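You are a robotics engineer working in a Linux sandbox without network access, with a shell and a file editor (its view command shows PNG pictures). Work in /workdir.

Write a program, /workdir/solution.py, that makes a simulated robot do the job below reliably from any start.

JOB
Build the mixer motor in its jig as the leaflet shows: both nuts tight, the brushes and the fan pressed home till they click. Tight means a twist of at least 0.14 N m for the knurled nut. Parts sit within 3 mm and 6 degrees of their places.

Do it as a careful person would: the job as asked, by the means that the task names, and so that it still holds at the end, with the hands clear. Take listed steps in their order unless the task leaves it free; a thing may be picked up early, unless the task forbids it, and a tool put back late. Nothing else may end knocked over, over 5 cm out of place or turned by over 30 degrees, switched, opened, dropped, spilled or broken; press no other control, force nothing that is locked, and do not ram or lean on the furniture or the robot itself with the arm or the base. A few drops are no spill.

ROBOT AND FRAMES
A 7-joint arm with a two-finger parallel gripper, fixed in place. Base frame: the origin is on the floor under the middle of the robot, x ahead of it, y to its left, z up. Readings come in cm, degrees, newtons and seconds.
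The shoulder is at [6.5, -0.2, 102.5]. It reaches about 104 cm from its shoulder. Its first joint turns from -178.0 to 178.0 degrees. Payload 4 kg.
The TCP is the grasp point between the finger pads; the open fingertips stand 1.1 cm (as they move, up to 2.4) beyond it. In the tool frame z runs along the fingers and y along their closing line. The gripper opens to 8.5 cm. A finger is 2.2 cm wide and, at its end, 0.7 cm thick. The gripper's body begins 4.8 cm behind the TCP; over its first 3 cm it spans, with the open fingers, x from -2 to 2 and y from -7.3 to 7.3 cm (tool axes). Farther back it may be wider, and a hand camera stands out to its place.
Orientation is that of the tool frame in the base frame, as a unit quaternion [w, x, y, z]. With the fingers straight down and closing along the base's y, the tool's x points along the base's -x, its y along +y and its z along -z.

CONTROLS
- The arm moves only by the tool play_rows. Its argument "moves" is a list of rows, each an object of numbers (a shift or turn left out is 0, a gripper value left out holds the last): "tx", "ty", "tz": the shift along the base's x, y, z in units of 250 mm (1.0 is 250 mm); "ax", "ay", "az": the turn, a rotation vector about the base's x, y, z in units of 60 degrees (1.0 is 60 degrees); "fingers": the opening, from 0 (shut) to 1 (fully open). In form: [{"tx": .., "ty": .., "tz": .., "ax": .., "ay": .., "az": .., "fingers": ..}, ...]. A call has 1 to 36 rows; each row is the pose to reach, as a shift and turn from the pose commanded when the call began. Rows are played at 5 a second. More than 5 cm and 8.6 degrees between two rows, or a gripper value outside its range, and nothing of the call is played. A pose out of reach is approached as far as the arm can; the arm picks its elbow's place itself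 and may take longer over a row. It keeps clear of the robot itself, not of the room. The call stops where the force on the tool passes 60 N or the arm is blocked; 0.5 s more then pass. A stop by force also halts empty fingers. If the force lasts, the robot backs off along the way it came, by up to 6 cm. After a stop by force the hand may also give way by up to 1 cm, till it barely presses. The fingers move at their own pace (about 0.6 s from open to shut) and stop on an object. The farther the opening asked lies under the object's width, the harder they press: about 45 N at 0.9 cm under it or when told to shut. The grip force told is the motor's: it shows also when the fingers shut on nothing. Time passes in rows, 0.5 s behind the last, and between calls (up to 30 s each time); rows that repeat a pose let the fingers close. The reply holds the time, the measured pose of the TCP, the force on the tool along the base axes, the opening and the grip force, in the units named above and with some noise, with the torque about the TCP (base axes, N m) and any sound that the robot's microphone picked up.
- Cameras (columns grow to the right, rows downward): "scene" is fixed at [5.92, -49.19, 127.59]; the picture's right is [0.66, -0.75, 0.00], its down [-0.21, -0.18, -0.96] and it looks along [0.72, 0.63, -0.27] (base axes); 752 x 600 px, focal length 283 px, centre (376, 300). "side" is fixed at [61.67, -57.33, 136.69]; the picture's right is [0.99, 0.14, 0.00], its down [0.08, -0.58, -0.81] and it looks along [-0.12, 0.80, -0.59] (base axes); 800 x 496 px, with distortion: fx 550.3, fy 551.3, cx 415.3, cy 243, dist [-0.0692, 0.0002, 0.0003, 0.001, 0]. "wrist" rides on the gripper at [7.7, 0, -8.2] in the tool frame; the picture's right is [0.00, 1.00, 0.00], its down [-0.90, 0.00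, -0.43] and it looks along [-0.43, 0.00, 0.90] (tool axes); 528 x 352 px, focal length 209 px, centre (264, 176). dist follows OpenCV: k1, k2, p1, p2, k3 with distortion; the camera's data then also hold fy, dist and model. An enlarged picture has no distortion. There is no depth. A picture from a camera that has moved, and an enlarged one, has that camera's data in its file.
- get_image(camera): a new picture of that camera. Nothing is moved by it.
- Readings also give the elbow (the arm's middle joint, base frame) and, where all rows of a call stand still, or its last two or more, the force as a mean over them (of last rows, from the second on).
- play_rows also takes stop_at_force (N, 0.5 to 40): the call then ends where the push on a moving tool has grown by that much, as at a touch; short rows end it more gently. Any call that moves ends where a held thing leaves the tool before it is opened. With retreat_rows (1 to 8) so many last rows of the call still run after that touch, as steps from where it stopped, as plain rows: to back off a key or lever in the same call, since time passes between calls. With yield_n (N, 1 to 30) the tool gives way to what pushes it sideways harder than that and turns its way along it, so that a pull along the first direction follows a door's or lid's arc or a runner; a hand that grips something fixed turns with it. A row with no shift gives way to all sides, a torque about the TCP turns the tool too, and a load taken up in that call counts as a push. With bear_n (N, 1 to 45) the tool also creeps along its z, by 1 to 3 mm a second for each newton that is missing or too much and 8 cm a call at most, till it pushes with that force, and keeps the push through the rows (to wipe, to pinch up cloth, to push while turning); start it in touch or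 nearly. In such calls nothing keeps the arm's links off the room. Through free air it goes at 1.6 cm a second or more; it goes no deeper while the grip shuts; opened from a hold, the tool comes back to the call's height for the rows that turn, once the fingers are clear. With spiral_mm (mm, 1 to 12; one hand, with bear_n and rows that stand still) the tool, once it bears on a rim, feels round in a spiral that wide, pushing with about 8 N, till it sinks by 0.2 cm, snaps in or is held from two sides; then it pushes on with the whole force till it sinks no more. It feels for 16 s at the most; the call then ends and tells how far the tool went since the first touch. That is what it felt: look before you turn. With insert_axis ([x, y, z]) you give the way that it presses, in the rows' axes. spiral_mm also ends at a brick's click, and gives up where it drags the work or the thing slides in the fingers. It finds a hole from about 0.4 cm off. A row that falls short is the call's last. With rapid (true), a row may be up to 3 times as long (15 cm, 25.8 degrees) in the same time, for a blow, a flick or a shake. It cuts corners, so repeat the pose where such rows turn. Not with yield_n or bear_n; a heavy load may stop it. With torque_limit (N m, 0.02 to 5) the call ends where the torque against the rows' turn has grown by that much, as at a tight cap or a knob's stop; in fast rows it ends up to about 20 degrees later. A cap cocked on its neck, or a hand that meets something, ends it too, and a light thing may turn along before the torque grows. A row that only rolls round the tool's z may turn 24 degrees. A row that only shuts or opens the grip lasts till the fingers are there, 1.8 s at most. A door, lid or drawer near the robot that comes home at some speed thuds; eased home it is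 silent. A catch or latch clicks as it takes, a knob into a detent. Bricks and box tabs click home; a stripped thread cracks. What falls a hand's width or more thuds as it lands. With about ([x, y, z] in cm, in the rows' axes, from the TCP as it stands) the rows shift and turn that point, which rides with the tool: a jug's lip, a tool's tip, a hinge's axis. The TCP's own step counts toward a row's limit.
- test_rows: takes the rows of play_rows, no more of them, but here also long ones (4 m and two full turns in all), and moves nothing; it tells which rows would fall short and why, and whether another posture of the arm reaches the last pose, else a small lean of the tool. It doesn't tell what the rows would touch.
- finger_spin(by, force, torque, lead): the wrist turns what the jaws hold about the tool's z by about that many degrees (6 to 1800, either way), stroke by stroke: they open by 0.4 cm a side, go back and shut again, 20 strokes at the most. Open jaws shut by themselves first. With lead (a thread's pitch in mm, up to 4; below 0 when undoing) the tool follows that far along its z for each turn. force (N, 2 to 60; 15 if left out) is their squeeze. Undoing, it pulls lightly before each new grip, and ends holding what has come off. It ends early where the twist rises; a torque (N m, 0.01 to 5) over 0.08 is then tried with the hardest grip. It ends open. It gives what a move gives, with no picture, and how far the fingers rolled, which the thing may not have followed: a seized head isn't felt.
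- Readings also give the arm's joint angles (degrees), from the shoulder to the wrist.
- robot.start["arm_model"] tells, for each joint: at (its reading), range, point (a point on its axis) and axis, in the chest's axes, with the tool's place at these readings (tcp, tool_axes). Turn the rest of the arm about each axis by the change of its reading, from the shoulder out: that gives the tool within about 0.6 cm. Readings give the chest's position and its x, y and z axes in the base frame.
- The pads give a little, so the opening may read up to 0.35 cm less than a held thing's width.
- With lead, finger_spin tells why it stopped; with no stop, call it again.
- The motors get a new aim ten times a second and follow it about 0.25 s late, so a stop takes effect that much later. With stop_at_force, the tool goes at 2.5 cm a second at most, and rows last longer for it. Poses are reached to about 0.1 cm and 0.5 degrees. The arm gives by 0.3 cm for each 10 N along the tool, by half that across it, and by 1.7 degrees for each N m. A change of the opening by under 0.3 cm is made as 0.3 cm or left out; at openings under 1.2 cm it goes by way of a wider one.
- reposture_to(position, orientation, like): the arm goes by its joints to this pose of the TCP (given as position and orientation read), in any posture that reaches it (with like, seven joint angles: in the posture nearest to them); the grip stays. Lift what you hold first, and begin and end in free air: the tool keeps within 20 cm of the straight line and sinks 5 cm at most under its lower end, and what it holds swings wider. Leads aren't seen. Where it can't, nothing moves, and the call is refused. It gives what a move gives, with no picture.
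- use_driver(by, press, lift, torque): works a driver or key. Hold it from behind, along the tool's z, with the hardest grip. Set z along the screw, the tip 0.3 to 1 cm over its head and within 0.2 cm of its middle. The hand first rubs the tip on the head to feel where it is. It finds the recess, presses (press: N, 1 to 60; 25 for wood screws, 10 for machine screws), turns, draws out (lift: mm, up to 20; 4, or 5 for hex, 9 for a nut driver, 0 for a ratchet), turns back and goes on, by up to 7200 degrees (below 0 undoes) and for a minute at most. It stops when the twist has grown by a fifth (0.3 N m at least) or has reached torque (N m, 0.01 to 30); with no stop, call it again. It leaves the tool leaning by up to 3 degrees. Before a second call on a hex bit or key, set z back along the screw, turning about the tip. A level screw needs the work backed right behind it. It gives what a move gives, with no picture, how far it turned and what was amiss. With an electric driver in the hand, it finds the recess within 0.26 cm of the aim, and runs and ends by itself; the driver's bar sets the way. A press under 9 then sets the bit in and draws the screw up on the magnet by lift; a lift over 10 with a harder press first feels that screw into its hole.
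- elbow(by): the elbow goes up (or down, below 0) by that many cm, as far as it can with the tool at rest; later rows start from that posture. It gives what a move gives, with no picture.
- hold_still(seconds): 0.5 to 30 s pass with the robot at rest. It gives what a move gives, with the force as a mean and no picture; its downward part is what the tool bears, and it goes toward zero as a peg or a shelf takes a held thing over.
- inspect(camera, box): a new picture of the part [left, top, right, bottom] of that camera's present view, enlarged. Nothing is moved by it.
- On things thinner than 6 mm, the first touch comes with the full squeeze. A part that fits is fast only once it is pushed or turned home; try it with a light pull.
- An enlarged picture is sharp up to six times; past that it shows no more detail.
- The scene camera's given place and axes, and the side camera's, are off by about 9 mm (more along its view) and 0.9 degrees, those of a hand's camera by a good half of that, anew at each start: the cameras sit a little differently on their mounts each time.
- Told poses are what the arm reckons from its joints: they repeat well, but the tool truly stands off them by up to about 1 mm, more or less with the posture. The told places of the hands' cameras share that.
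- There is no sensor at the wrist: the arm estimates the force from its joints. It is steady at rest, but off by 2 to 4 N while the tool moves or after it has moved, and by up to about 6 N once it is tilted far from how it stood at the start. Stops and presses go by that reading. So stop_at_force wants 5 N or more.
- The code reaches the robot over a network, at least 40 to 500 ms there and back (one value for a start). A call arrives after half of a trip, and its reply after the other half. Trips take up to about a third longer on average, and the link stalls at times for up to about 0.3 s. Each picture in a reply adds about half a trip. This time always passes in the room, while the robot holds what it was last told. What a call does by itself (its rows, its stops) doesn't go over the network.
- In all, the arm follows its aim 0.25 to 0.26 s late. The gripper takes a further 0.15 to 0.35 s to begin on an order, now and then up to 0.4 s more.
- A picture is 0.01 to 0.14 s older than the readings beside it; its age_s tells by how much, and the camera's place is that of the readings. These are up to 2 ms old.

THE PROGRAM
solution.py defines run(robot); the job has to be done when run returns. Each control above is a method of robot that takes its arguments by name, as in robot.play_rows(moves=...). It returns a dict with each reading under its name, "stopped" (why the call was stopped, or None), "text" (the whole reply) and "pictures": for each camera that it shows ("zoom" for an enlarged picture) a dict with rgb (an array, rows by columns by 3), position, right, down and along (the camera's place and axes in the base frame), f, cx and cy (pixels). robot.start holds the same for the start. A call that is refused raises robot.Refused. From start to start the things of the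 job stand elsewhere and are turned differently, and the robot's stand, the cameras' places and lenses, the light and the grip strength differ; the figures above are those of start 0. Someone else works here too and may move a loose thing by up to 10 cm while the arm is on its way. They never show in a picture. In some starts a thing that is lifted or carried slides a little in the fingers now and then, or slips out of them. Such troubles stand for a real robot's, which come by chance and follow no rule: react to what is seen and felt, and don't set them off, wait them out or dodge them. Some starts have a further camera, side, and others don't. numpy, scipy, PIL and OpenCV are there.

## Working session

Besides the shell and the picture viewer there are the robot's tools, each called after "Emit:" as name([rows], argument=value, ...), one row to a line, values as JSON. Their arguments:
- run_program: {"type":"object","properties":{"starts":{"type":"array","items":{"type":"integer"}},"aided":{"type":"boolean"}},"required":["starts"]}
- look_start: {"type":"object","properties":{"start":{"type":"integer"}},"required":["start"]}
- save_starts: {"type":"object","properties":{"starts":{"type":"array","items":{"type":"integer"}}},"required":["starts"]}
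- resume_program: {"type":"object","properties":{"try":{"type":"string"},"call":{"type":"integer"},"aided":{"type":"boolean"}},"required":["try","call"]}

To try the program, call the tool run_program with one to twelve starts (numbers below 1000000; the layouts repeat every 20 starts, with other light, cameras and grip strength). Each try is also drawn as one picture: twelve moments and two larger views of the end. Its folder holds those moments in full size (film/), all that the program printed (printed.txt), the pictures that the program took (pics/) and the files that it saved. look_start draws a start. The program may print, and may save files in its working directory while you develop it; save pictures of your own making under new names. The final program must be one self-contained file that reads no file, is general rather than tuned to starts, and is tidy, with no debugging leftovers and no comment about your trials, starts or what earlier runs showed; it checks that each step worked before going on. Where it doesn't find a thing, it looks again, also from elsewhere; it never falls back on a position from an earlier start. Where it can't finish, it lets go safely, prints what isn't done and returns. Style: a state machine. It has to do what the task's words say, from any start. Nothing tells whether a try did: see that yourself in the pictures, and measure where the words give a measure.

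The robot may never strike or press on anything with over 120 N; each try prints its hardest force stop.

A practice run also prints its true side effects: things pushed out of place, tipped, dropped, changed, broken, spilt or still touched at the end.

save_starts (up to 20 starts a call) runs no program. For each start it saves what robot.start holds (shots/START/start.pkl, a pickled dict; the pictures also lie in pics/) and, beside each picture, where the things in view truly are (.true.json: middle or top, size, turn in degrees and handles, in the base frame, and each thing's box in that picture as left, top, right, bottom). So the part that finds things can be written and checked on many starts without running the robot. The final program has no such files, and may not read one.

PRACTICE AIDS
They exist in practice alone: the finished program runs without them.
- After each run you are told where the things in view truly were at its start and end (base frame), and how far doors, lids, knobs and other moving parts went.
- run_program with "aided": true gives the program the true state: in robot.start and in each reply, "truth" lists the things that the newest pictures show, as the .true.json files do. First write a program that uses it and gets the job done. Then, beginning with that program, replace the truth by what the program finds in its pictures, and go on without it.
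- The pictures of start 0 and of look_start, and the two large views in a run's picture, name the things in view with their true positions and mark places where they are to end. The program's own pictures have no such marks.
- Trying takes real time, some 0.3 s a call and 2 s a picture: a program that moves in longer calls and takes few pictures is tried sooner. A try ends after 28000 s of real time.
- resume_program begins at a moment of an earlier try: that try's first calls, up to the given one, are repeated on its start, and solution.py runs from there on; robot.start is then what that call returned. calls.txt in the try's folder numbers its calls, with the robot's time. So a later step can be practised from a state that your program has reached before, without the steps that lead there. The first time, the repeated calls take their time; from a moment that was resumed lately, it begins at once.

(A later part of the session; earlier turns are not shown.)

```bash
cd /workdir && ls && ls runs | tail -8 && wc -l src/* && cat mk.sh && cat dev/final.py
```

```text
__pycache__
dev
lg
mk.sh
pics
runs
shots
solution.py
src
start0
tr
truth_all.txt
055_start231
055_start236
056_start210
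057_start240
057_start243
057_start248
057_start251
058_start248
    11 src/00_head.py
   255 src/10_geometry.py
    54 src/20_parts.py
    53 src/22_models.py
   207 src/30_vision.py
   178 src/40_arm.py
   140 src/45_world.py
    51 src/48_colour.py
    72 src/50_survey.py
   310 src/55_census.py
   156 src/60_grasp.py
   114 src/62_staging.py
   214 src/70_hand.py
   631 src/80_job.py
    11 src/90_run.py
  2457 total
#!/bin/bash
# mk.sh [resume.pkl] [stop tuple] [from state] [hook file]
cd /workdir
{ cat src/*.py; echo "RESUME = '$1'; STOP = ${2:-None}; FROM_STATE = '$3'"; cat dev/harness.py; [ -n "$4" ] && cat $4; } > solution.py
python -m py_compile solution.py
# build the clean solution.py
import ast,glob,sys,builtins
src=''.join(open(f).read() for f in sorted(glob.glob('/workdir/src/*.py')))
drop=set()
for n in ast.walk(ast.parse(src)):
    if isinstance(n,ast.Expr) and isinstance(n.value,ast.Call) and getattr(n.value.func,'id','')=='note': drop|=set(range(n.lineno,n.end_lineno+1))
out=''.join(l for i,l in enumerate(src.splitlines(True),1) if i not in drop)
tree=ast.parse(out)
loads={n.id for n in ast.walk(tree) if isinstance(n,ast.Name) and isinstance(n.ctx,ast.Load)}|{n.attr for n in ast.walk(tree) if isinstance(n,ast.Attribute) and isinstance(n.ctx,ast.Load)}|{n.value for n in ast.walk(tree) if isinstance(n,ast.Constant) and isinstance(n.value,str)}
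for f in ast.walk(tree):
    if isinstance(f,(ast.FunctionDef,ast.ClassDef)) and f.name not in loads and not f.name.startswith('__') and f.name!='run': print('unused def',f.name)
    if isinstance(f,ast.FunctionDef):
        L={n.id for n in ast.walk(f) if isinstance(n,ast.Name) and isinstance(n.ctx,ast.Load)}
        S={n.id for n in ast.walk(f) if isinstance(n,ast.Name) and isinstance(n.ctx,ast.Store)}|{a.arg for a in f.args.args}
        if S-L-{'_','self'}: print('unused in',f.name,S-L-{'_','self'})
    if isinstance(f,ast.Attribute) and isinstance(f.ctx,ast.Store) and f.attr not in loads: print('unused attr',f.attr)
for n in tree.body:
    for t in ast.walk(n) if isinstance(n,ast.Assign) else ():
        if isinstance(t,ast.Name) and isinstance(t.ctx,ast.Store) and t.id not in loads and t.id!='_': print('unused global',t.id)
open(sys.argv[1] if len(sys.argv)>1 else '/workdir/solution.py','w').write(out)
print(len(out.splitlines()),'lines; longest',max(map(len,out.splitlines())),'; over 120:',sum(len(l)>120 for l in out.splitlines()))
```

```bash
cd /workdir && cat src/00_head.py src/10_geometry.py src/20_parts.py src/22_models.py
```

```text
"""Builds the mixer motor in its jig, in the leaflet's order.

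`Job` is a state machine. It surveys the bench with the hand camera, calibrates that camera on the jig
and takes stock of the parts. Each step then runs through

    choose -> plan -> pick -> bring -> aim -> insert or plug -> release, seat, screw or pinch -> verify

A part that can't be fitted as it lies is first set down elsewhere. A state whose check fails raises
`Trouble`, which names the state that deals with it: recover, withdraw, slipped, trace or a new survey.
The last state, leave, lets go and draws the hand clear.
"""
import contextlib
import copy
import itertools
import math
import re
from collections import namedtuple

import cv2
import numpy as np
from scipy.ndimage import binary_fill_holes, distance_transform_edt, maximum_filter
from scipy.optimize import least_squares
from scipy.spatial import cKDTree
from scipy.spatial.transform import Rotation

X, Y, Z = np.eye(3)


# ---------------------------------------------------------------- geometry
# Lengths are in cm and angles in degrees; a pose is a 4 x 4 matrix.

def unit(v):
    v = np.asarray(v, float)
    return v / math.hypot(*v)


def turn(axis, angle):
    x, y, z = unit(axis).tolist()
    c, s = math.cos(math.radians(angle)), math.sin(math.radians(angle))
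    k = 1 - c
    return np.array([(c + x * x * k, x * y * k - z * s, x * z * k + y * s),
                     (x * y * k + z * s, c + y * y * k, y * z * k - x * s),
                     (x * z * k - y * s, y * z * k + x * s, c + z * z * k)])


def rotvec(matrix):
    return Rotation.from_matrix(matrix[:3, :3]).as_rotvec(degrees=True)


def pose(position=(0, 0, 0), rotation=np.eye(3)):
    result = np.eye(4)
    result[:3, :3], result[:3, 3] = rotation, position
    return result


def shift(x=0.0, y=0.0, z=0.0):
    return pose((x, y, z))


def spin(axis, angle):
    return pose(rotation=turn(axis, angle))


def twist(six):
    """The pose for a shift (first three numbers) and a rotation vector (last three)."""
    return pose(six[:3], Rotation.from_rotvec(six[3:], degrees=True).as_matrix())


def inv(p):
    return pose(-p[:3, :3].T @ p[:3, 3], p[:3, :3].T)


def carry(p, points):
    return np.asarray(points, float) @ p[:3, :3].T + p[:3, 3]


def wrap(angle, period=360):
    return (angle + period / 2) % period - period / 2


def heading(v):
    return math.degrees(math.atan2(v[1], v[0]))


def between(a, b):
    return math.degrees(math.acos(max(-1.0, min(1.0, unit(a) @ unit(b)))))


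def swing(a, b):
    """The smallest rotation that takes direction a to direction b."""
    axis = np.cross(a, b)
    if np.linalg.norm(axis) < 1e-9:
        axis = np.cross(a, X if abs(unit(a)[0]) < 0.9 else Y)
    return turn(axis, between(a, b))


def blend(a, b, share):
    rotation = Rotation.from_rotvec(rotvec(b @ inv(a)) * share, degrees=True).as_matrix()
    return pose(a[:3, 3] + (b[:3, 3] - a[:3, 3]) * share, rotation @ a[:3, :3])


def apart(a, b):
    return float(np.linalg.norm(a[:3, 3] - b[:3, 3]))


def tool_down(yaw):
    """Fingers straight down, the hand camera standing out toward this heading."""
    return turn(Z, yaw) @ np.diag([1.0, -1.0, -1.0])


class Prism:
    """A rectangle with rounded corners, raised from z0 to z1 while it widens by `flare`."""

    def __init__(self, length, width, radius, z0, z1, at=(0, 0), angle=0, flare=0.0, cut=False):
        self.half, self.radius = np.array([length, width]) / 2, radius
        self.z0, self.z1, self.flare, self.cut = z0, z1, flare, cut
        self.at, self.axes = np.array(at, float), turn(Z, angle)[:2, :2]
        self.rims, self.sides = (0, 1), not cut

    def shows(self, rims=(), sides=False):
        """Say which rims (0 foot, 1 top) and whether the sides make edges in a picture."""
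        self.rims, self.sides = rims, sides
        return self

    def covers(self, points):
        q = np.abs((points[..., :2] - self.at) @ self.axes) - self.half + self.radius
        qx, qy = q[..., 0], q[..., 1]
        gap = np.hypot(np.maximum(qx, 0), np.maximum(qy, 0)) + np.minimum(np.maximum(qx, qy), 0)
        t = (points[..., 2] - self.z0) / (self.z1 - self.z0)
        return (t >= 0) & (t <= 1) & (gap < self.radius + self.flare * t)

    def outline(self, step):
        """Points round the foot, and their outward normals."""
        core, points, normals = self.half - self.radius, [], []
        corners = np.array([(1, 1), (-1, 1), (-1, -1), (1, -1), (1, 1)]) * core
        for i in range(4):
            count = math.ceil(self.radius * math.pi / 2 / step)
            for a in (i + (np.arange(count) + 0.5) / count) * math.pi / 2:
                normals.append((math.cos(a), math.sin(a)))
                points.append(corners[i] + self.radius * np.array(normals[-1]))
            side = (math.cos((i + 1) * math.pi / 2), math.sin((i + 1) * math.pi / 2))
            count = round(np.linalg.norm(corners[i + 1] - corners[i]) / step)
            for t in (np.arange(count) + 0.5) / max(count, 1):
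                normals.append(side)
                points.append(corners[i] * (1 - t) + corners[i + 1] * t + self.radius * np.array(side))
        return np.array(points) @ self.axes.T + self.at, np.array(normals) @ self.axes.T


def disc(diameter, z0, z1, at=(0, 0), top=None, cut=False):
    flare = 0.0 if top is None else (top - diameter) / 2
    return Prism(diameter, diameter, diameter / 2, z0, z1, at, flare=flare, cut=cut)


def hole(diameter, z0, z1, at=(0, 0), top=None):
    return disc(diameter, z0, z1, at, top, cut=True)


class Solid:
    """Prisms added and cut in order; it knows its creases, its skin and what it hides."""
    CELL = 0.05

    def __init__(self, prisms, step=0.15):
        self.prisms, self.step = prisms, step
        rims = [np.c_[p + n * prism.flare * t, np.full(len(p), z)]
                for prism in prisms if not prism.cut for p, n in [prism.outline(0.1)]
                for t, z in ((0, prism.z0), (1, prism.z1))]
        self.low, self.high = np.vstack(rims).min(0), np.vstack(rims).max(0)
        self.middle = (self.low + self.high) / 2
        self.size = np.linalg.norm(self.high - self.low) / 2
        self.cell = max(self.CELL, (np.prod(self.high - self.low) / 3e6) ** (1 / 3))
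        axes = [np.arange(a + self.cell / 2, b, self.cell) for a, b in zip(self.low, self.high)]
        plane = np.stack(np.meshgrid(axes[0], axes[1], [0.0], indexing="ij"), -1)[:, :, 0]
        self.grid = np.stack([self.covers(plane + Z * z, z) for z in axes[2]], -1)
        self.creases = self.find_creases()
        self.walls = [(prism, *prism.outline(min(0.05, prism.radius / 3)))
                      for prism in prisms if prism.z1 - prism.z0 > 0.25 and prism.sides]
        self.skin = self.find_skin(max(0.3, 1.6 * step))
        self.zone = None

    def covers(self, points, level=None):
        inside = np.zeros(points.shape[:-1], bool)
        for prism in self.prisms:
            if level is None or prism.z0 <= level <= prism.z1:
                part = prism.covers(points)
                inside = inside & ~part if prism.cut else inside | part
        return inside

    def find_creases(self):
        """Rim points at which the surface folds: their places, tangents and outward directions."""
        angles = (np.arange(24) + 0.5) * math.pi / 12
        found = []
        for prism in self.prisms:
            p, n = prism.outline(self.step)
            n3 = np.c_[n, np.zeros(len(n))]
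            ring = np.cos(angles)[:, None, None] * n3 + np.sin(angles)[:, None, None] * Z
            for t in prism.rims:
                points = np.c_[p + n * prism.flare * t, np.full(len(p), (prism.z0, prism.z1)[t])]
                inside = self.covers(points + 0.015 * ring)
                share = inside.mean(0)
                keep = (share > 0.1) & (share < 0.9) & (np.abs(share - 0.5) > 0.07)
                outward = (ring * ~inside[..., None]).sum(0)[keep]
                outward /= np.linalg.norm(outward, axis=1, keepdims=True)
                found.append(np.hstack([points[keep], np.cross(Z, n3[keep]), outward]))
        found = np.vstack(found)
        twins = cKDTree(found[:, :3]).query_pairs(self.step / 4, output_type="ndarray")
        return np.delete(found, twins[:, 1], 0)

    def find_skin(self, step):
        padded = np.pad(self.grid, 1)
        core = padded.copy()
        for axis in range(3):
            core &= np.roll(padded, 1, axis) & np.roll(padded, -1, axis)
        points = (np.argwhere(padded & ~core) - 0.5) * self.cell + self.low
        points = points[np.argsort(-np.linalg.norm(points - self.middle, axis=1), kind="stable")]
        cells = np.floor(points / step).astype(int) @ np.array([1, 1 << 10, 1 << 20])
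        return points[np.unique(cells, return_index=True)[1]]

    def contours(self, eye):
        """The creases and the walls' outlines, as seen from this point in the solid's frame."""
        found = [self.creases]
        for prism, p, n in self.walls:
            height = prism.z1 - prism.z0
            facing = ((eye[:2] - p) * n).sum(1) - prism.flare / height * (eye[2] - prism.z0)
            count = math.ceil(height / self.step)
            t = ((np.arange(count) + 0.5) / count)[:, None]
            for i in np.flatnonzero(facing * np.roll(facing, 1) < 0):
                share = facing[i] / (facing[i] - facing[i - 1])
                outward = np.r_[unit(n[i] + (n[i - 1] - n[i]) * share), 0]
                run = outward * prism.flare + Z * height
                points = np.r_[p[i] + (p[i - 1] - p[i]) * share, prism.z0] + t * run
                found.append(np.hstack([points, np.tile(np.r_[unit(run), outward], (count, 1))]))
        lines = np.vstack(found[1:] + [np.zeros((0, 9))])
        bare = self.covers(lines[:, :3] - 0.03 * lines[:, 6:]) & ~self.covers(lines[:, :3] + 0.03 * lines[:, 6:])
        edges = np.vstack([self.creases, lines[bare]])
        return edges if self.zone is None else edges[self.zone(edges[:, :3])]

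    def within(self, zone):
        """The same solid, showing only the contour points that pass this test."""
        part = copy.copy(self)
        part.zone = zone
        return part

    def hides(self, points, eye):
        """Which points the solid hides from the eye (all in the solid's frame)."""
        rays = eye - points
        length = np.linalg.norm(rays, axis=1)
        rays /= length[:, None]
        enter, leave = ray_span(points, rays, self.low, self.high)
        enter, leave = np.maximum(enter, 0), np.minimum(leave, length)
        hidden, crossing = np.zeros(len(points), bool), np.flatnonzero(enter < leave)
        if len(crossing):
            t = np.arange(0, (leave - enter)[crossing].max(), 2 * self.cell, dtype=np.float32)
            first = (points + rays * enter[:, None] - self.low)[crossing] / self.cell
            cells = (first.astype(np.float32)[:, None]
                     + (rays[crossing] / self.cell).astype(np.float32)[:, None] * t[:, None]).astype(np.int32)
            cells = np.clip(cells, 0, np.array(self.grid.shape) - 1)
            solid = self.grid[cells[..., 0], cells[..., 1], cells[..., 2]]
            hidden[crossing] = (solid & (t < (leave - enter)[crossing, None])).any(1)
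        return hidden


def ray_span(origins, rays, low, high):
    """Where rays enter and leave a box."""
    rays = np.where(np.abs(rays) < 1e-9, 1e-9, rays)
    a, b = (low - origins) / rays, (high - origins) / rays
    return np.minimum(a, b).max(-1), np.maximum(a, b).min(-1)


# ---------------------------------------------------------------- the hand

def tip_reach(opening):
    """How far the fingertips stand beyond the TCP."""
    return 1.13 + math.sqrt(5.715 ** 2 - (opening / 2 - 0.55) ** 2) - 4.355


def hand_boxes(opening):
    """The hand as boxes in the tool's frame: low corners, high corners, radii of the upright edges."""
    tip, y = tip_reach(opening), opening / 2
    finger = [(1.1, y, y + 0.75, tip - 3.8, tip),
              (0.8, y + 0.7, y + 1.4, tip - 3.8, tip - 0.6),
              (1.95, y + 0.1, y + 1.7, tip - 5.2, tip - 3.8),
              (1.4, y + 0.1, y + 3.15, tip - 5.7, tip - 4.4),
              (1.95, 0.6 + y * 0.3, min(y + 4.4, 7.3), tip - 7.2, tip - 5.2),
              (1.95, 0.0, 6.2 + y * 0.26, -9.5, tip - 7.2)]
    boxes = [(-x, min(s * a, s * b), z0, x, max(s * a, s * b), z1, 0) for x, a, b, z0, z1 in finger for s in (1, -1)]
    boxes += [(-2.0, -3.8, -7.9, 2.0, 3.8, -4.8, 0),      # palm
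              (-3.8, -3.8, -14.2, 3.8, 3.8, -7.9, 3.8),
              (-5.0, -1.6, -14.2, -3.5, 1.6, -10.0, 0),   # cable socket
              (3.0, -1.2, -14.0, 7.0, 1.2, -9.5, 0),      # camera and its bracket
              (5.5, -2.3, -12.5, 11.0, 2.3, -6.4, 0),
              (0.0, -4.8, -19.0, 8.0, 4.8, -14.2, 1.5),
              (-4.8, -4.8, -36.0, 4.8, 4.8, -14.2, 4.8)]  # wrist
    boxes = np.array(boxes)
    return boxes[:, :3], boxes[:, 3:6], boxes[:, 6]


SEEN_BOXES = slice(0, 13)


def hand_gap(tool, opening, points, most=3.0):
    """The distance from the hand to the nearest of the points, up to `most`."""
    low, high, radius = hand_boxes(opening)
    local = carry(inv(tool), points)
    local = local[((local > low.min(0) - most) & (local < high.max(0) + most)).all(1)]
    gap = most
    for a, b, r in zip(low, high, radius):
        q = np.abs(local - (a + b) / 2) - (b - a) / 2
        q = q[q.max(1) < gap]
        if len(q):
            side = np.hypot(*np.maximum(q[:, :2] + r, 0).T) + np.minimum((q[:, :2] + r).max(1), 0) - r
            depth = np.minimum(np.maximum(side, q[:, 2]), 0)
            gap = min(gap, (np.hypot(np.maximum(side, 0), np.maximum(q[:, 2], 0)) + depth).min())
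    return float(gap)


def hand_lowest(tool, opening):
    low, high, radius = hand_boxes(opening)
    up = tool[2, :3]
    half = (high - low) / 2 - radius[:, None] * (1, 1, 0)
    return float(((low + high) / 2 @ up - half @ np.abs(up) - radius * np.hypot(*up[:2])).min() + tool[2, 3])


# ---------------------------------------------------------------- the things
# Each stands on z = 0 of its own frame; x runs from stud to stud.

STUD_X = 3.9
STUDS = ((STUD_X, 0), (-STUD_X, 0))
PEGS = [(x, 3.5) for x in (-6, 0, 6)]
FEET = [(a * 3.6, b * 1.6) for a in (1, -1) for b in (1, -1)]


def seat(z):
    """A bearing's seat on a plate whose top is at z."""
    return [disc(2.86, z, z + 0.4), hole(2.26, z, z + 0.32).shows((0,)), hole(2.26, z + 0.32, z + 0.4, top=2.42),
            hole(1.2, z - 0.6, z)]


SHAPES = {
    "jig": [Prism(15, 10, 0.02, 0, 1.8)]
           + [p for at in FEET for p in (hole(1.06, 1.0, 1.8, at).shows(), hole(1.06, 1.72, 1.8, at, top=1.22))]
           + [disc(0.8, 1.8, 1.83, (a * 6.5, b * 3.95)) for a in (1, -1) for b in (1, -1)],
    "board": [Prism(20, 12, 0.02, 0, 0.8)] + [disc(0.55, 0.8, 1.4, (x, -2.5)) for x in (-7.5, -2.5, 2.5, 7.5)]
             + [p for at in PEGS for p in (disc(1.4, 0.8, 1.4, at), disc(0.55, 1.4, 2.0, at))],
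    "leaflet": [Prism(42, 29.7, 0.02, -0.2, 0, (0, 14.85))],
    "block": [Prism(8, 8, 0.02, 0, 2.4), hole(0.88, 0.6, 2.4).shows(), hole(0.88, 2.32, 2.4, top=1.04)],
    "lower bracket": [Prism(9.62, 5.02, 0.8, 1.12, 1.7)] + seat(1.7) + [disc(1.0, 0, 1.12, at) for at in FEET]
                     + [p for at in STUDS for p in (disc(1.2, 1.7, 5.0, at), disc(0.58, 5.0, 16.6, at).shows((0,), True),
                                                    disc(0.58, 16.6, 16.7, at, top=0.4).shows((1,)))],
    "bearing": [disc(2.2, 0, 0.7), hole(1.9, 0.66, 0.7).shows((1,)), disc(1.2, 0.6, 0.7), hole(0.84, 0, 0.7)],
    "air baffle": [disc(6.1, 0, 1.7), Prism(9.2, 1.6, 0.75, 1.42, 1.7), hole(5.5, 0.3, 1.7), hole(3.9, 0, 0.3)]
                  + [hole(0.7, 1.42, 1.7, at) for at in STUDS],
    "field coil": [disc(5.7, 1.0, 6.2), Prism(9.18, 1.34, 0.66, 1.0, 6.2)]
                  + [Prism(4, 0.5, 0.02, 0.9, 6.3, (0, y), cut=True) for y in (3, -3)]
                  + [p.shows() for z0, z1 in ((0, 1.0), (6.2, 7.2))
                     for p in (disc(5.3, z0, z1), Prism(6, 1.5, 0.02, z0, z1, cut=True))]
                  + [hole(3.9, 0, 7.2).shows(), hole(3.9, 6.12, 6.2).shows((1,))]
                  + [p for at in STUDS for p in (hole(0.66, 0, 7, at).shows(), hole(0.66, 6.12, 6.2, at, top=0.82))],
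    "armature": [disc(0.78, 0, 16.2), disc(0.6, 16.2, 17.6).shows((0,), True), disc(0.6, 17.6, 17.7, top=0.44).shows((1,)), disc(1.04, 1.9, 3.4, top=1.66),
                 disc(1.8, 3.4, 3.8, top=2.7).shows(), disc(2.7, 3.8, 4.6, top=3.3).shows(), disc(3.57, 4.6, 10),
                 disc(3.3, 10, 10.8, top=2.8).shows(), disc(2.8, 10.8, 11.3, top=1.9).shows(),
                 disc(2.38, 11.33, 13.5), disc(1.12, 13.5, 14.62, top=0.95)],
    "sleeve": [disc(1.2, 0, 4.2), hole(0.66, 0, 4.2).shows(), hole(0.66, 4.12, 4.2, top=0.82).shows((1,)),
               hole(0.82, 0, 0.08, top=0.66).shows((0,))],
    "upper bracket": [Prism(9.42, 2.5, 0.8, 2.5, 3.1), Prism(2.2, 6.4, 0.3, 2.5, 3.1)] + seat(3.1)
                     + [Prism(1.68, 1.7, 0.02, 0, 2.5, (0, y)) for y in (2.35, -2.35)]
                     + [hole(0.7, 2.5, 3.1, at) for at in STUDS],
    "nut": [disc(1.3, 0, 0.7), disc(1.88, 0.7, 1.6), hole(0.65, 0, 1.6)],
    "brush": [Prism(1.7, 1.4, 0.1, 0, 1.4, (-0.85, 0)), Prism(1.7, 0.6, 0.02, 0.4, 1.0, (0.85, 0))],
    "fan": [disc(5, 0.05, 0.24), disc(1.6, 0, 1.6)]
           + [Prism(4.96, 0.14, 0.02, 0.24, 1.22, angle=a).shows((1,)) for a in range(0, 180, 30)] + [hole(0.64, 0, 1.6)],
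}
COARSE = {"jig": 0.25, "board": 0.25, "block": 0.25, "leaflet": 0.6}
SOLIDS = {name: Solid(prisms, COARSE.get(name, 0.12)) for name, prisms in SHAPES.items()}
```

```bash
cd /workdir && cat src/60_grasp.py src/62_staging.py
```

```text
# ---------------------------------------------------------------- the steps, and grasps that suit them

# A grip pinches a line that runs along the part's z, from z0 to z1. `yaws` are the headings of the
# hand camera in the part's frame (None: any); the pads keep above `floor` (None: the grip only serves to shift the part).
Grip = namedtuple("Grip", "at z0 z1 floor width yaws cost")
ACROSS = (0, 180)
ALONG = (90, 270)
ASLANT = tuple(a + b for a in ACROSS for b in (-45, -30, -15, 15, 30, 45))
GRIPS = {
    "lower bracket": [Grip(at, 13.6, 16.5, 13.4, 0.58, yaws, cost) for at in STUDS for yaws, cost in ((ALONG, 0), (None, 0.6))]
                     + [Grip(at, 5.6, 8.0, None, 0.58, ALONG + ACROSS, 0.3) for at in STUDS],
    "bearing": [Grip((0, 0), 0.15, 0.7, 0.13, 2.2, None, 0)],
    "air baffle": [Grip((0, 0), 0.8, 1.7, 0.8, 6.1, ACROSS, 0), Grip((0, 0), 0.8, 1.7, 0.8, 6.1, ASLANT, 0.8)],
    "field coil": [Grip((0, 0), 3.8, 6.3, 3.5, 5.5, ACROSS, 0), Grip((0, 0), 3.8, 6.3, 3.5, 5.7, ASLANT, 1.5)],
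    "armature": [Grip((0, 0), 11.5, 13.5, 10.9, 2.38, None, 0), Grip((0, 0), 6, 9, 3, 3.57, None, 3),
                 Grip((0, 0), 6.5, 9, None, 3.57, None, 0),
                 Grip((0, 0), 0.2, 1.8, None, 0.78, None, 6), Grip((0, 0), 14.7, 16.2, None, 0.78, None, 6)],
    "sleeve": [Grip((0, 0), 2.2, 4.2, 1.2, 1.2, None, 0)],
    "upper bracket": [Grip((0, 0), 1.2, 3.1, 1.0, 6.4, ACROSS, 0)]
                     + [Grip((0, y), 1.2, 3.1, 0.8, 2.2, ALONG, 3) for y in (2.5, -2.5)],
    "nut": [Grip((0, 0), 0.7, 1.6, 0.8, 1.9, None, 0)],
    "brush": [Grip((-1.35, 0), 0, 1.4, 0.2, 1.4, (0,), 0), Grip((-0.85, 0), 0, 1.4, None, 1.4, ACROSS, 0),
              Grip((0, 0), 0.3, 1.1, None, 3.4, ALONG, 2)],
    "fan": [Grip((0, 0), 0, 1.2, 0.1, 5.0, None, 0)],
}

# A step brings a part to one of its `homes` in the motor's frame, going along `way` for `lead` cm from
# where it first meets the motor; the last `tight` cm take force. It may be let go `drops` short of home.
# `pitch` is the range of angles between the fingers and the part's axis, with the best in the middle.
# It is aimed from `hover` cm off, by the `guide`: how far round the entry to look, and at which parts.
Step = namedtuple("Step", "title kind homes way lead tight drops pitch hover guide")
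BY_STUD, BY_STUDS = (3.4, ("lower bracket",)), (7.0, ("lower bracket",))


def turned(home, step):
    return [home @ spin(Z, angle) for angle in range(0, 360, step)]


STEPS = [
    Step("lower bracket", "lower bracket", turned(shift(), 180), -Z, 0.8, 0, (0,), (-15, 0, 35), 1.2, (10.0, ("jig",))),
    Step("lower bearing", "bearing", turned(shift(z=1.7), 15), -Z, 0.4, 0.4, (0.27, 0.4), (30, 35, 50), 1.2, (6.0, ("lower bracket",))),
    Step("air baffle", "air baffle", turned(shift(z=3.6), 180), -Z, 11.7, 0, (2.0, 2.3, 2.6, 3.0), (-10, 0, 20), 2.0, BY_STUDS),
    Step("field coil", "field coil", turned(shift(z=4.28), 180), -Z, 11.4, 0, (0,), (-10, 0, 20), 2.0, BY_STUDS),
    Step("armature", "armature", turned(shift(z=0.8), 15), -Z, 10.7, 0, (0,), (-10, 0, 60), 1.0, (7.0, None)),
    *[Step("sleeve", "sleeve", turned(shift(x, 0, 10.45), 15), -Z, 6.25, 0, (0, 0.5), (-10, 0, 50), 2.0, BY_STUD) for x, _ in STUDS],
    Step("upper bracket", "upper bracket", turned(shift(z=12.15), 180), -Z, 3.85, 0, (0,), (-10, 0, 20), 2.5, BY_STUDS),
    Step("upper bearing", "bearing", turned(shift(z=15.5), 15), -Z, 3.0, 2.8, (0.27, 0.4), (0, 0, 0), 2.5, (3.4, ("armature",))),
    *[Step("nut", "nut", turned(shift(x, 0, 15.22), 15), -Z, 1.45, 0.6, (0.3,), (0, 0, 0), 2.5, BY_STUD) for x, _ in STUDS],
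    *[Step("brush", "brush", [shift(0, 3.2 * side, 12.3) @ spin(Z, -90 * side)], -side * Y, 1.7, 0.8, (0.8,), (0, 0, 0), 1.0,
           (5.0, ("upper bracket",))) for side in (1, -1)],
    Step("fan", "fan", turned(shift(z=17.0), 30), -Z, 1.5, 1.2, (0,), (0, 0, 0), 5.0, (3.4, ("armature",))),
]
Grasp = namedtuple("Grasp", "hold grip pitch")      # `hold` is the tool's pose in the part's frame
Placing = namedtuple("Placing", "cost home drop")


def pad_corners(width):
    tip = tip_reach(width)
    return np.array([(x, 0, z) for x in (-1.1, 1.1) for z in (tip, tip - 3.8)])


def grasps(thing, arm, table, pitches, fitting):
    """Grasps from above that keep off the table, for fitting the thing or for shifting it, each with its cost."""
    up = thing.pose[2, :3]
    outward = thing.pose[:3, :3].T @ (thing.centre - arm.shoulder) * (1, 1, 0)
    level = heading(up if np.hypot(*up[:2]) > 0.15 else outward)
    for grip in [grip for grip in GRIPS[thing.kind] if grip.floor is not None or not fitting]:
        tip, corners = tip_reach(grip.width), pad_corners(grip.width)
        line = np.c_[np.tile(grip.at, (12, 1)), np.linspace(grip.z0, grip.z1, 12)]
        for yaw in grip.yaws or level + np.arange(0, 360, 15):
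            for pitch in pitches:
                rotation = turn(Z, yaw) @ turn(Y, -pitch) @ tool_down(0)
                if rotation[:, 2] @ up > -0.45 or abs(rotation[:, 1] @ up) > (0.45 if fitting else 0.72):
                    continue
                for aside in (0,) if pitch == 0 and up[2] > 0.9 else (0, -0.4, 0.4, -0.7, 0.7, -0.88, 0.88):
                    hold = pose(line.mean(0) - rotation @ (aside, 0, tip - 1.4), rotation)
                    lowest = min(hand_lowest(thing.pose @ hold, opening) for opening in (grip.width, open_wide(grip)))
                    clearance = 0.17 if between(rotation[:, 2], -up) < 15 else 0.09
                    back = (table + clearance - lowest) / -(rotation[:, 2] @ up)
                    if fitting and rotation[2, 2] < -0.2:
                        back = max(back, (grip.floor - carry(hold, corners)[:, 2].min()) / -rotation[2, 2])
                    hold = hold @ shift(z=-max(back, 0))
                    local = carry(inv(hold), line)
                    inside = (np.abs(local[:, 0]) < 1.02) & (local[:, 2] < tip - 0.03)
                    if inside.mean() > min(0.4, 0.6 / (grip.z1 - grip.z0)):
                        off_centre = abs(local[inside, 0].mean())
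                        yield grip.cost + 1.5 * (1 - inside.mean()) + 0.2 * off_centre + 2 * abs(rotation[:, 1] @ up), Grasp(hold, grip, pitch)


def tightness(gap, least=0.15):
    return math.inf if gap < least else 0.25 * max(0.0, 1 / gap - 1)


def open_wide(grip):
    return min(FULL_OPEN, grip.width + 1.2)


def pick_cost(thing, grasp, room):
    opening, tool = open_wide(grasp.grip), thing.pose @ grasp.hold
    if hand_gap(grasp.hold, opening, thing.solid.skin, 0.3) < 0.2 or room.hand_gap(tool, grasp.grip.width, 0.3) < 0.05:
        return math.inf
    return tightness(min(room.hand_gap(tool @ shift(z=-back), opening, 1.0) for back in (0, 2, 4.5)), 0.1)


def best_placing(arm, room, step, frame, hold, width):
    """The cheapest way to bring a part, held so, to one of the step's homes."""
    way, best = frame[:3, :3] @ step.way, Placing(math.inf, None, 0)
    homes = [home @ spin(Z, -heading(hold[:, 1])) for home in step.homes] if step.kind in ROUND else step.homes
    costs = [max(strain(arm, pose(-way * back) @ frame @ home @ hold) for back in (0, step.lead + step.hover)) for home in homes]
    for cost, index in sorted(zip(costs, range(len(costs)))):
        for drop in step.drops:
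            if cost + 0.5 * (drop - step.drops[0]) < best.cost:
                tool = frame @ homes[index] @ hold
                gap = min(room.hand_gap(pose(-way * back) @ tool, width + 0.8, 1.0)
                          for back in np.linspace(drop + 0.12, max(step.lead, 3), 3))
                best = min(best, Placing(cost + 0.5 * (drop - step.drops[0]) + tightness(gap, 0.08), homes[index], drop), key=lambda p: p.cost)
    return best


def best_grasp(arm, room, thing, candidates, place_cost):
    """The cheapest of these grasps, counting the pick and what follows it."""
    ranked = []
    for cost, grasp in candidates:
        tool = thing.pose @ grasp.hold
        cost += max(strain(arm, tool), strain(arm, shift(z=4) @ tool), strain(arm, tool @ shift(z=-4.5)))
        cost += sum(1.5 for tried in thing.tried if apart(tried, tool) < 1.5 and np.trace(tried[:3, :3].T @ tool[:3, :3]) > 2.9)
        if cost < math.inf:
            ranked.append((cost, grasp))
    best_cost, best = math.inf, None
    for cost, grasp in sorted(ranked, key=lambda pair: pair[0]):
        if cost < best_cost:
            cost += pick_cost(thing, grasp, room)
        if cost < best_cost:
            cost += place_cost(grasp)
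        if cost < best_cost:
            best_cost, best = cost, grasp
    return best_cost, best


def grasp_for_step(arm, room, thing, step, frame):
    least, best, most = step.pitch
    known = {}

    def place_cost(grasp):
        hold = grasp.hold
        if step.kind in ROUND:
            hold = spin(Z, -heading(hold[:, 1])) @ hold
        key = (np.round(hold, 2) + 0.0).tobytes()
        if key not in known:
            known[key] = best_placing(arm, room, step, frame, hold, grasp.grip.width).cost
        return known[key]

    candidates = grasps(thing, arm, room.bench.support(thing.centre), range(least, most + 1, 5), True)
    return best_grasp(arm, room, thing, [(cost + abs(grasp.pitch - best) / 25, grasp) for cost, grasp in candidates], place_cost)


# ---------------------------------------------------------------- putting a thing down for a better grasp

def topples(kind, rotation):
    """Whether a flat thing that is let go of in this attitude falls over onto its foot."""
    return kind in ("air baffle", "upper bracket", "fan") and 45 < between(rotation[:3, 2], Z) < 75


class Staging:
    """Ways to put a thing down on bare table. `sequel` tells what it then costs to go on with it."""

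    def __init__(self, arm, bench, thing, sequel):
        self.arm, self.bench, self.thing, self.sequel = arm, bench, thing, sequel
        self.room, self.sequels, self.known = Room(bench, thing), {}, {}
        self.taken = cKDTree(np.vstack([other.skin for other in bench.things + bench.mirages if other is not thing])[:, :2])
        self.spots = self.free_spots()

    def free_spots(self):
        """Points with room round them within easy reach, well apart, each with its cost."""
        arm, jig = self.arm, self.bench.all("jig")[0]
        polar = np.array([(bearing, distance) for bearing in np.arange(-40, 100, 2.0) for distance in range(40, 68, 2)])
        angle = np.radians(polar[:, 0])
        points = arm.shoulder[:2] + polar[:, 1:] * np.c_[np.cos(angle), np.sin(angle)]
        clear = self.taken.query(points)[0] - min(self.thing.solid.size, 4.5)
        edge = inset(self.bench.outline, points) - min(self.thing.solid.size, 4.5)
        costs = (3 * ramp(clear, 5.5, 0.8) + 2 * ramp(edge, 10, 2) + ramp(np.abs(polar[:, 1] - 54), 5, 16)
                 + ramp(np.linalg.norm(points - jig.centre[:2], axis=1), 18, 8)
                 + np.linalg.norm(points - self.thing.centre[:2], axis=1) / 50)
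        spots = []
        for i in np.argsort(costs):
            if clear[i] > 0.8 and edge[i] > 2 and len(spots) < 6 and all(math.dist(points[i], p[:2]) > 6 for _, p in spots):
                spots.append((costs[i], np.r_[points[i], self.bench.height]))
        return spots

    def after(self, index, placed):
        """What it costs to go on with the thing once it is put down so at this spot."""
        if topples(self.thing.kind, placed):
            placed = at_rest(self.thing.solid, swing(placed[:3, 2], Z) @ placed[:3, :3], self.spots[index][1])
        lying = abs(placed[2, 2]) < 0.5
        yaw = heading(placed[:, 2]) if lying else 0 if self.thing.kind in (*ROUND, "fan") else heading(placed[:, 0])
        key = (index, round(placed[2, 2], 1), round(yaw / 30) % 12)
        if key not in self.sequels:
            self.sequels[key] = self.sequel(Thing(self.thing.kind, placed))
        return self.sequels[key]

    def attitudes(self, hold):
        """How the thing, held so, might be put down. A flat one that is held from below may be left to topple upright."""
        kind, closing, fingers = self.thing.kind, hold[:3, 1] * (1, 1, 0), hold[:3, 2]
        resting = [turn(closing, angle) for angle in range(0, 360, 90) if rests_well(kind, turn(closing, angle))]
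        resting += [swing(up, Z) for up in ups(kind, KINDS[kind].falls, -fingers)]
        tipped = [turn(closing, angle) for angle in (61, -61, 69, -69) if fingers[2] > 0]
        return resting + [rotation for rotation in tipped if topples(kind, rotation)]

    def best(self, hold, width):
        """The cheapest pose in which to put the thing down, held so, and its cost."""
        arm, kind, solid, options = self.arm, self.thing.kind, self.thing.solid, []
        for rotation in self.attitudes(hold):
            lean = between(rotation @ hold[:3, 2], -Z)
            for index, (cost, point) in enumerate(self.spots if lean < 81 else ()):
                cost += max(0.0, lean - 63) / 4
                first = at_rest(solid, rotation, point)
                drop = self.bench.height - hand_lowest(first @ hold, width + 0.8)
                if drop < (0.45 if kind == "brush" else 0.1):
                    for yaw in range(0, 360, 30):
                        placed = nudged(first, (0, 0, 0, 0, 0, yaw), solid.middle)
                        options.append((cost + 4 * max(drop, 0) + strain(arm, placed @ hold), index, placed))
        best_cost, best = math.inf, None
        for cost, index, placed in sorted(options, key=lambda option: option[0]):
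            if cost < best_cost:
                footprint, tool = carry(placed, solid.skin[::5]), placed @ hold
                if self.taken.query(footprint[:, :2])[0].min() < 0.8 or inset(self.bench.outline, footprint).min() < 1.5:
                    continue
                cost += strain(arm, tool @ shift(z=-4.5)) + 2 * tightness(self.room.hand_gap(tool, min(width + 0.8, FULL_OPEN), 1.0), 0.5)
            if cost < best_cost:
                cost += self.after(index, placed)
            if cost < best_cost:
                best_cost, best = cost, placed
        return best_cost, best

    def grasp(self):
        """The cheapest grasp with which to shift the thing, and its cost."""
        def place_cost(grasp):
            hold = grasp.hold
            if self.thing.kind in (*ROUND, "fan"):
                hold = spin(Z, -heading(hold[:, 1])) @ hold
            key = (np.round(hold, 1) + 0.0).tobytes()
                self.known[key] = self.best(hold, grasp.grip.width)[0]

        def unease(grasp):
            """For a leaning hand, and for the lever of the thing's weight."""
            pinch = carry(thing.pose, (*grasp.grip.at, (grasp.grip.z0 + grasp.grip.z1) / 2))
            return between((thing.pose @ grasp.hold)[:3, 2], -Z) / 50 + math.dist(pinch[:2], thing.centre[:2]) / 2.5

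        thing = self.thing
        candidates = grasps(thing, self.arm, self.bench.support(thing.centre), range(-180, 180, 10), False)
        return best_grasp(self.arm, self.room, thing, [(cost + unease(grasp), grasp) for cost, grasp in candidates], place_cost)


def lies_on(upper, lower):
    """Whether a thing that does not rest flat has some of its body right over the other."""
    if upper.flat or np.linalg.norm(upper.centre - lower.centre) > upper.solid.size + lower.solid.size:
        return False
    above, below = upper.skin, lower.skin
    distance, nearest = cKDTree(below[:, :2]).query(above[:, :2])
    near = distance < 0.3
    return bool(near.any() and above[near, 2].mean() > below[nearest[near], 2].mean())


def crowds(thing, frame):
    """Whether a loose thing lies where the lower bracket is to stand."""
    return bool((np.abs(carry(inv(frame), thing.skin)[:, :2]) < (5.3, 3.2)).all(1).any())
```

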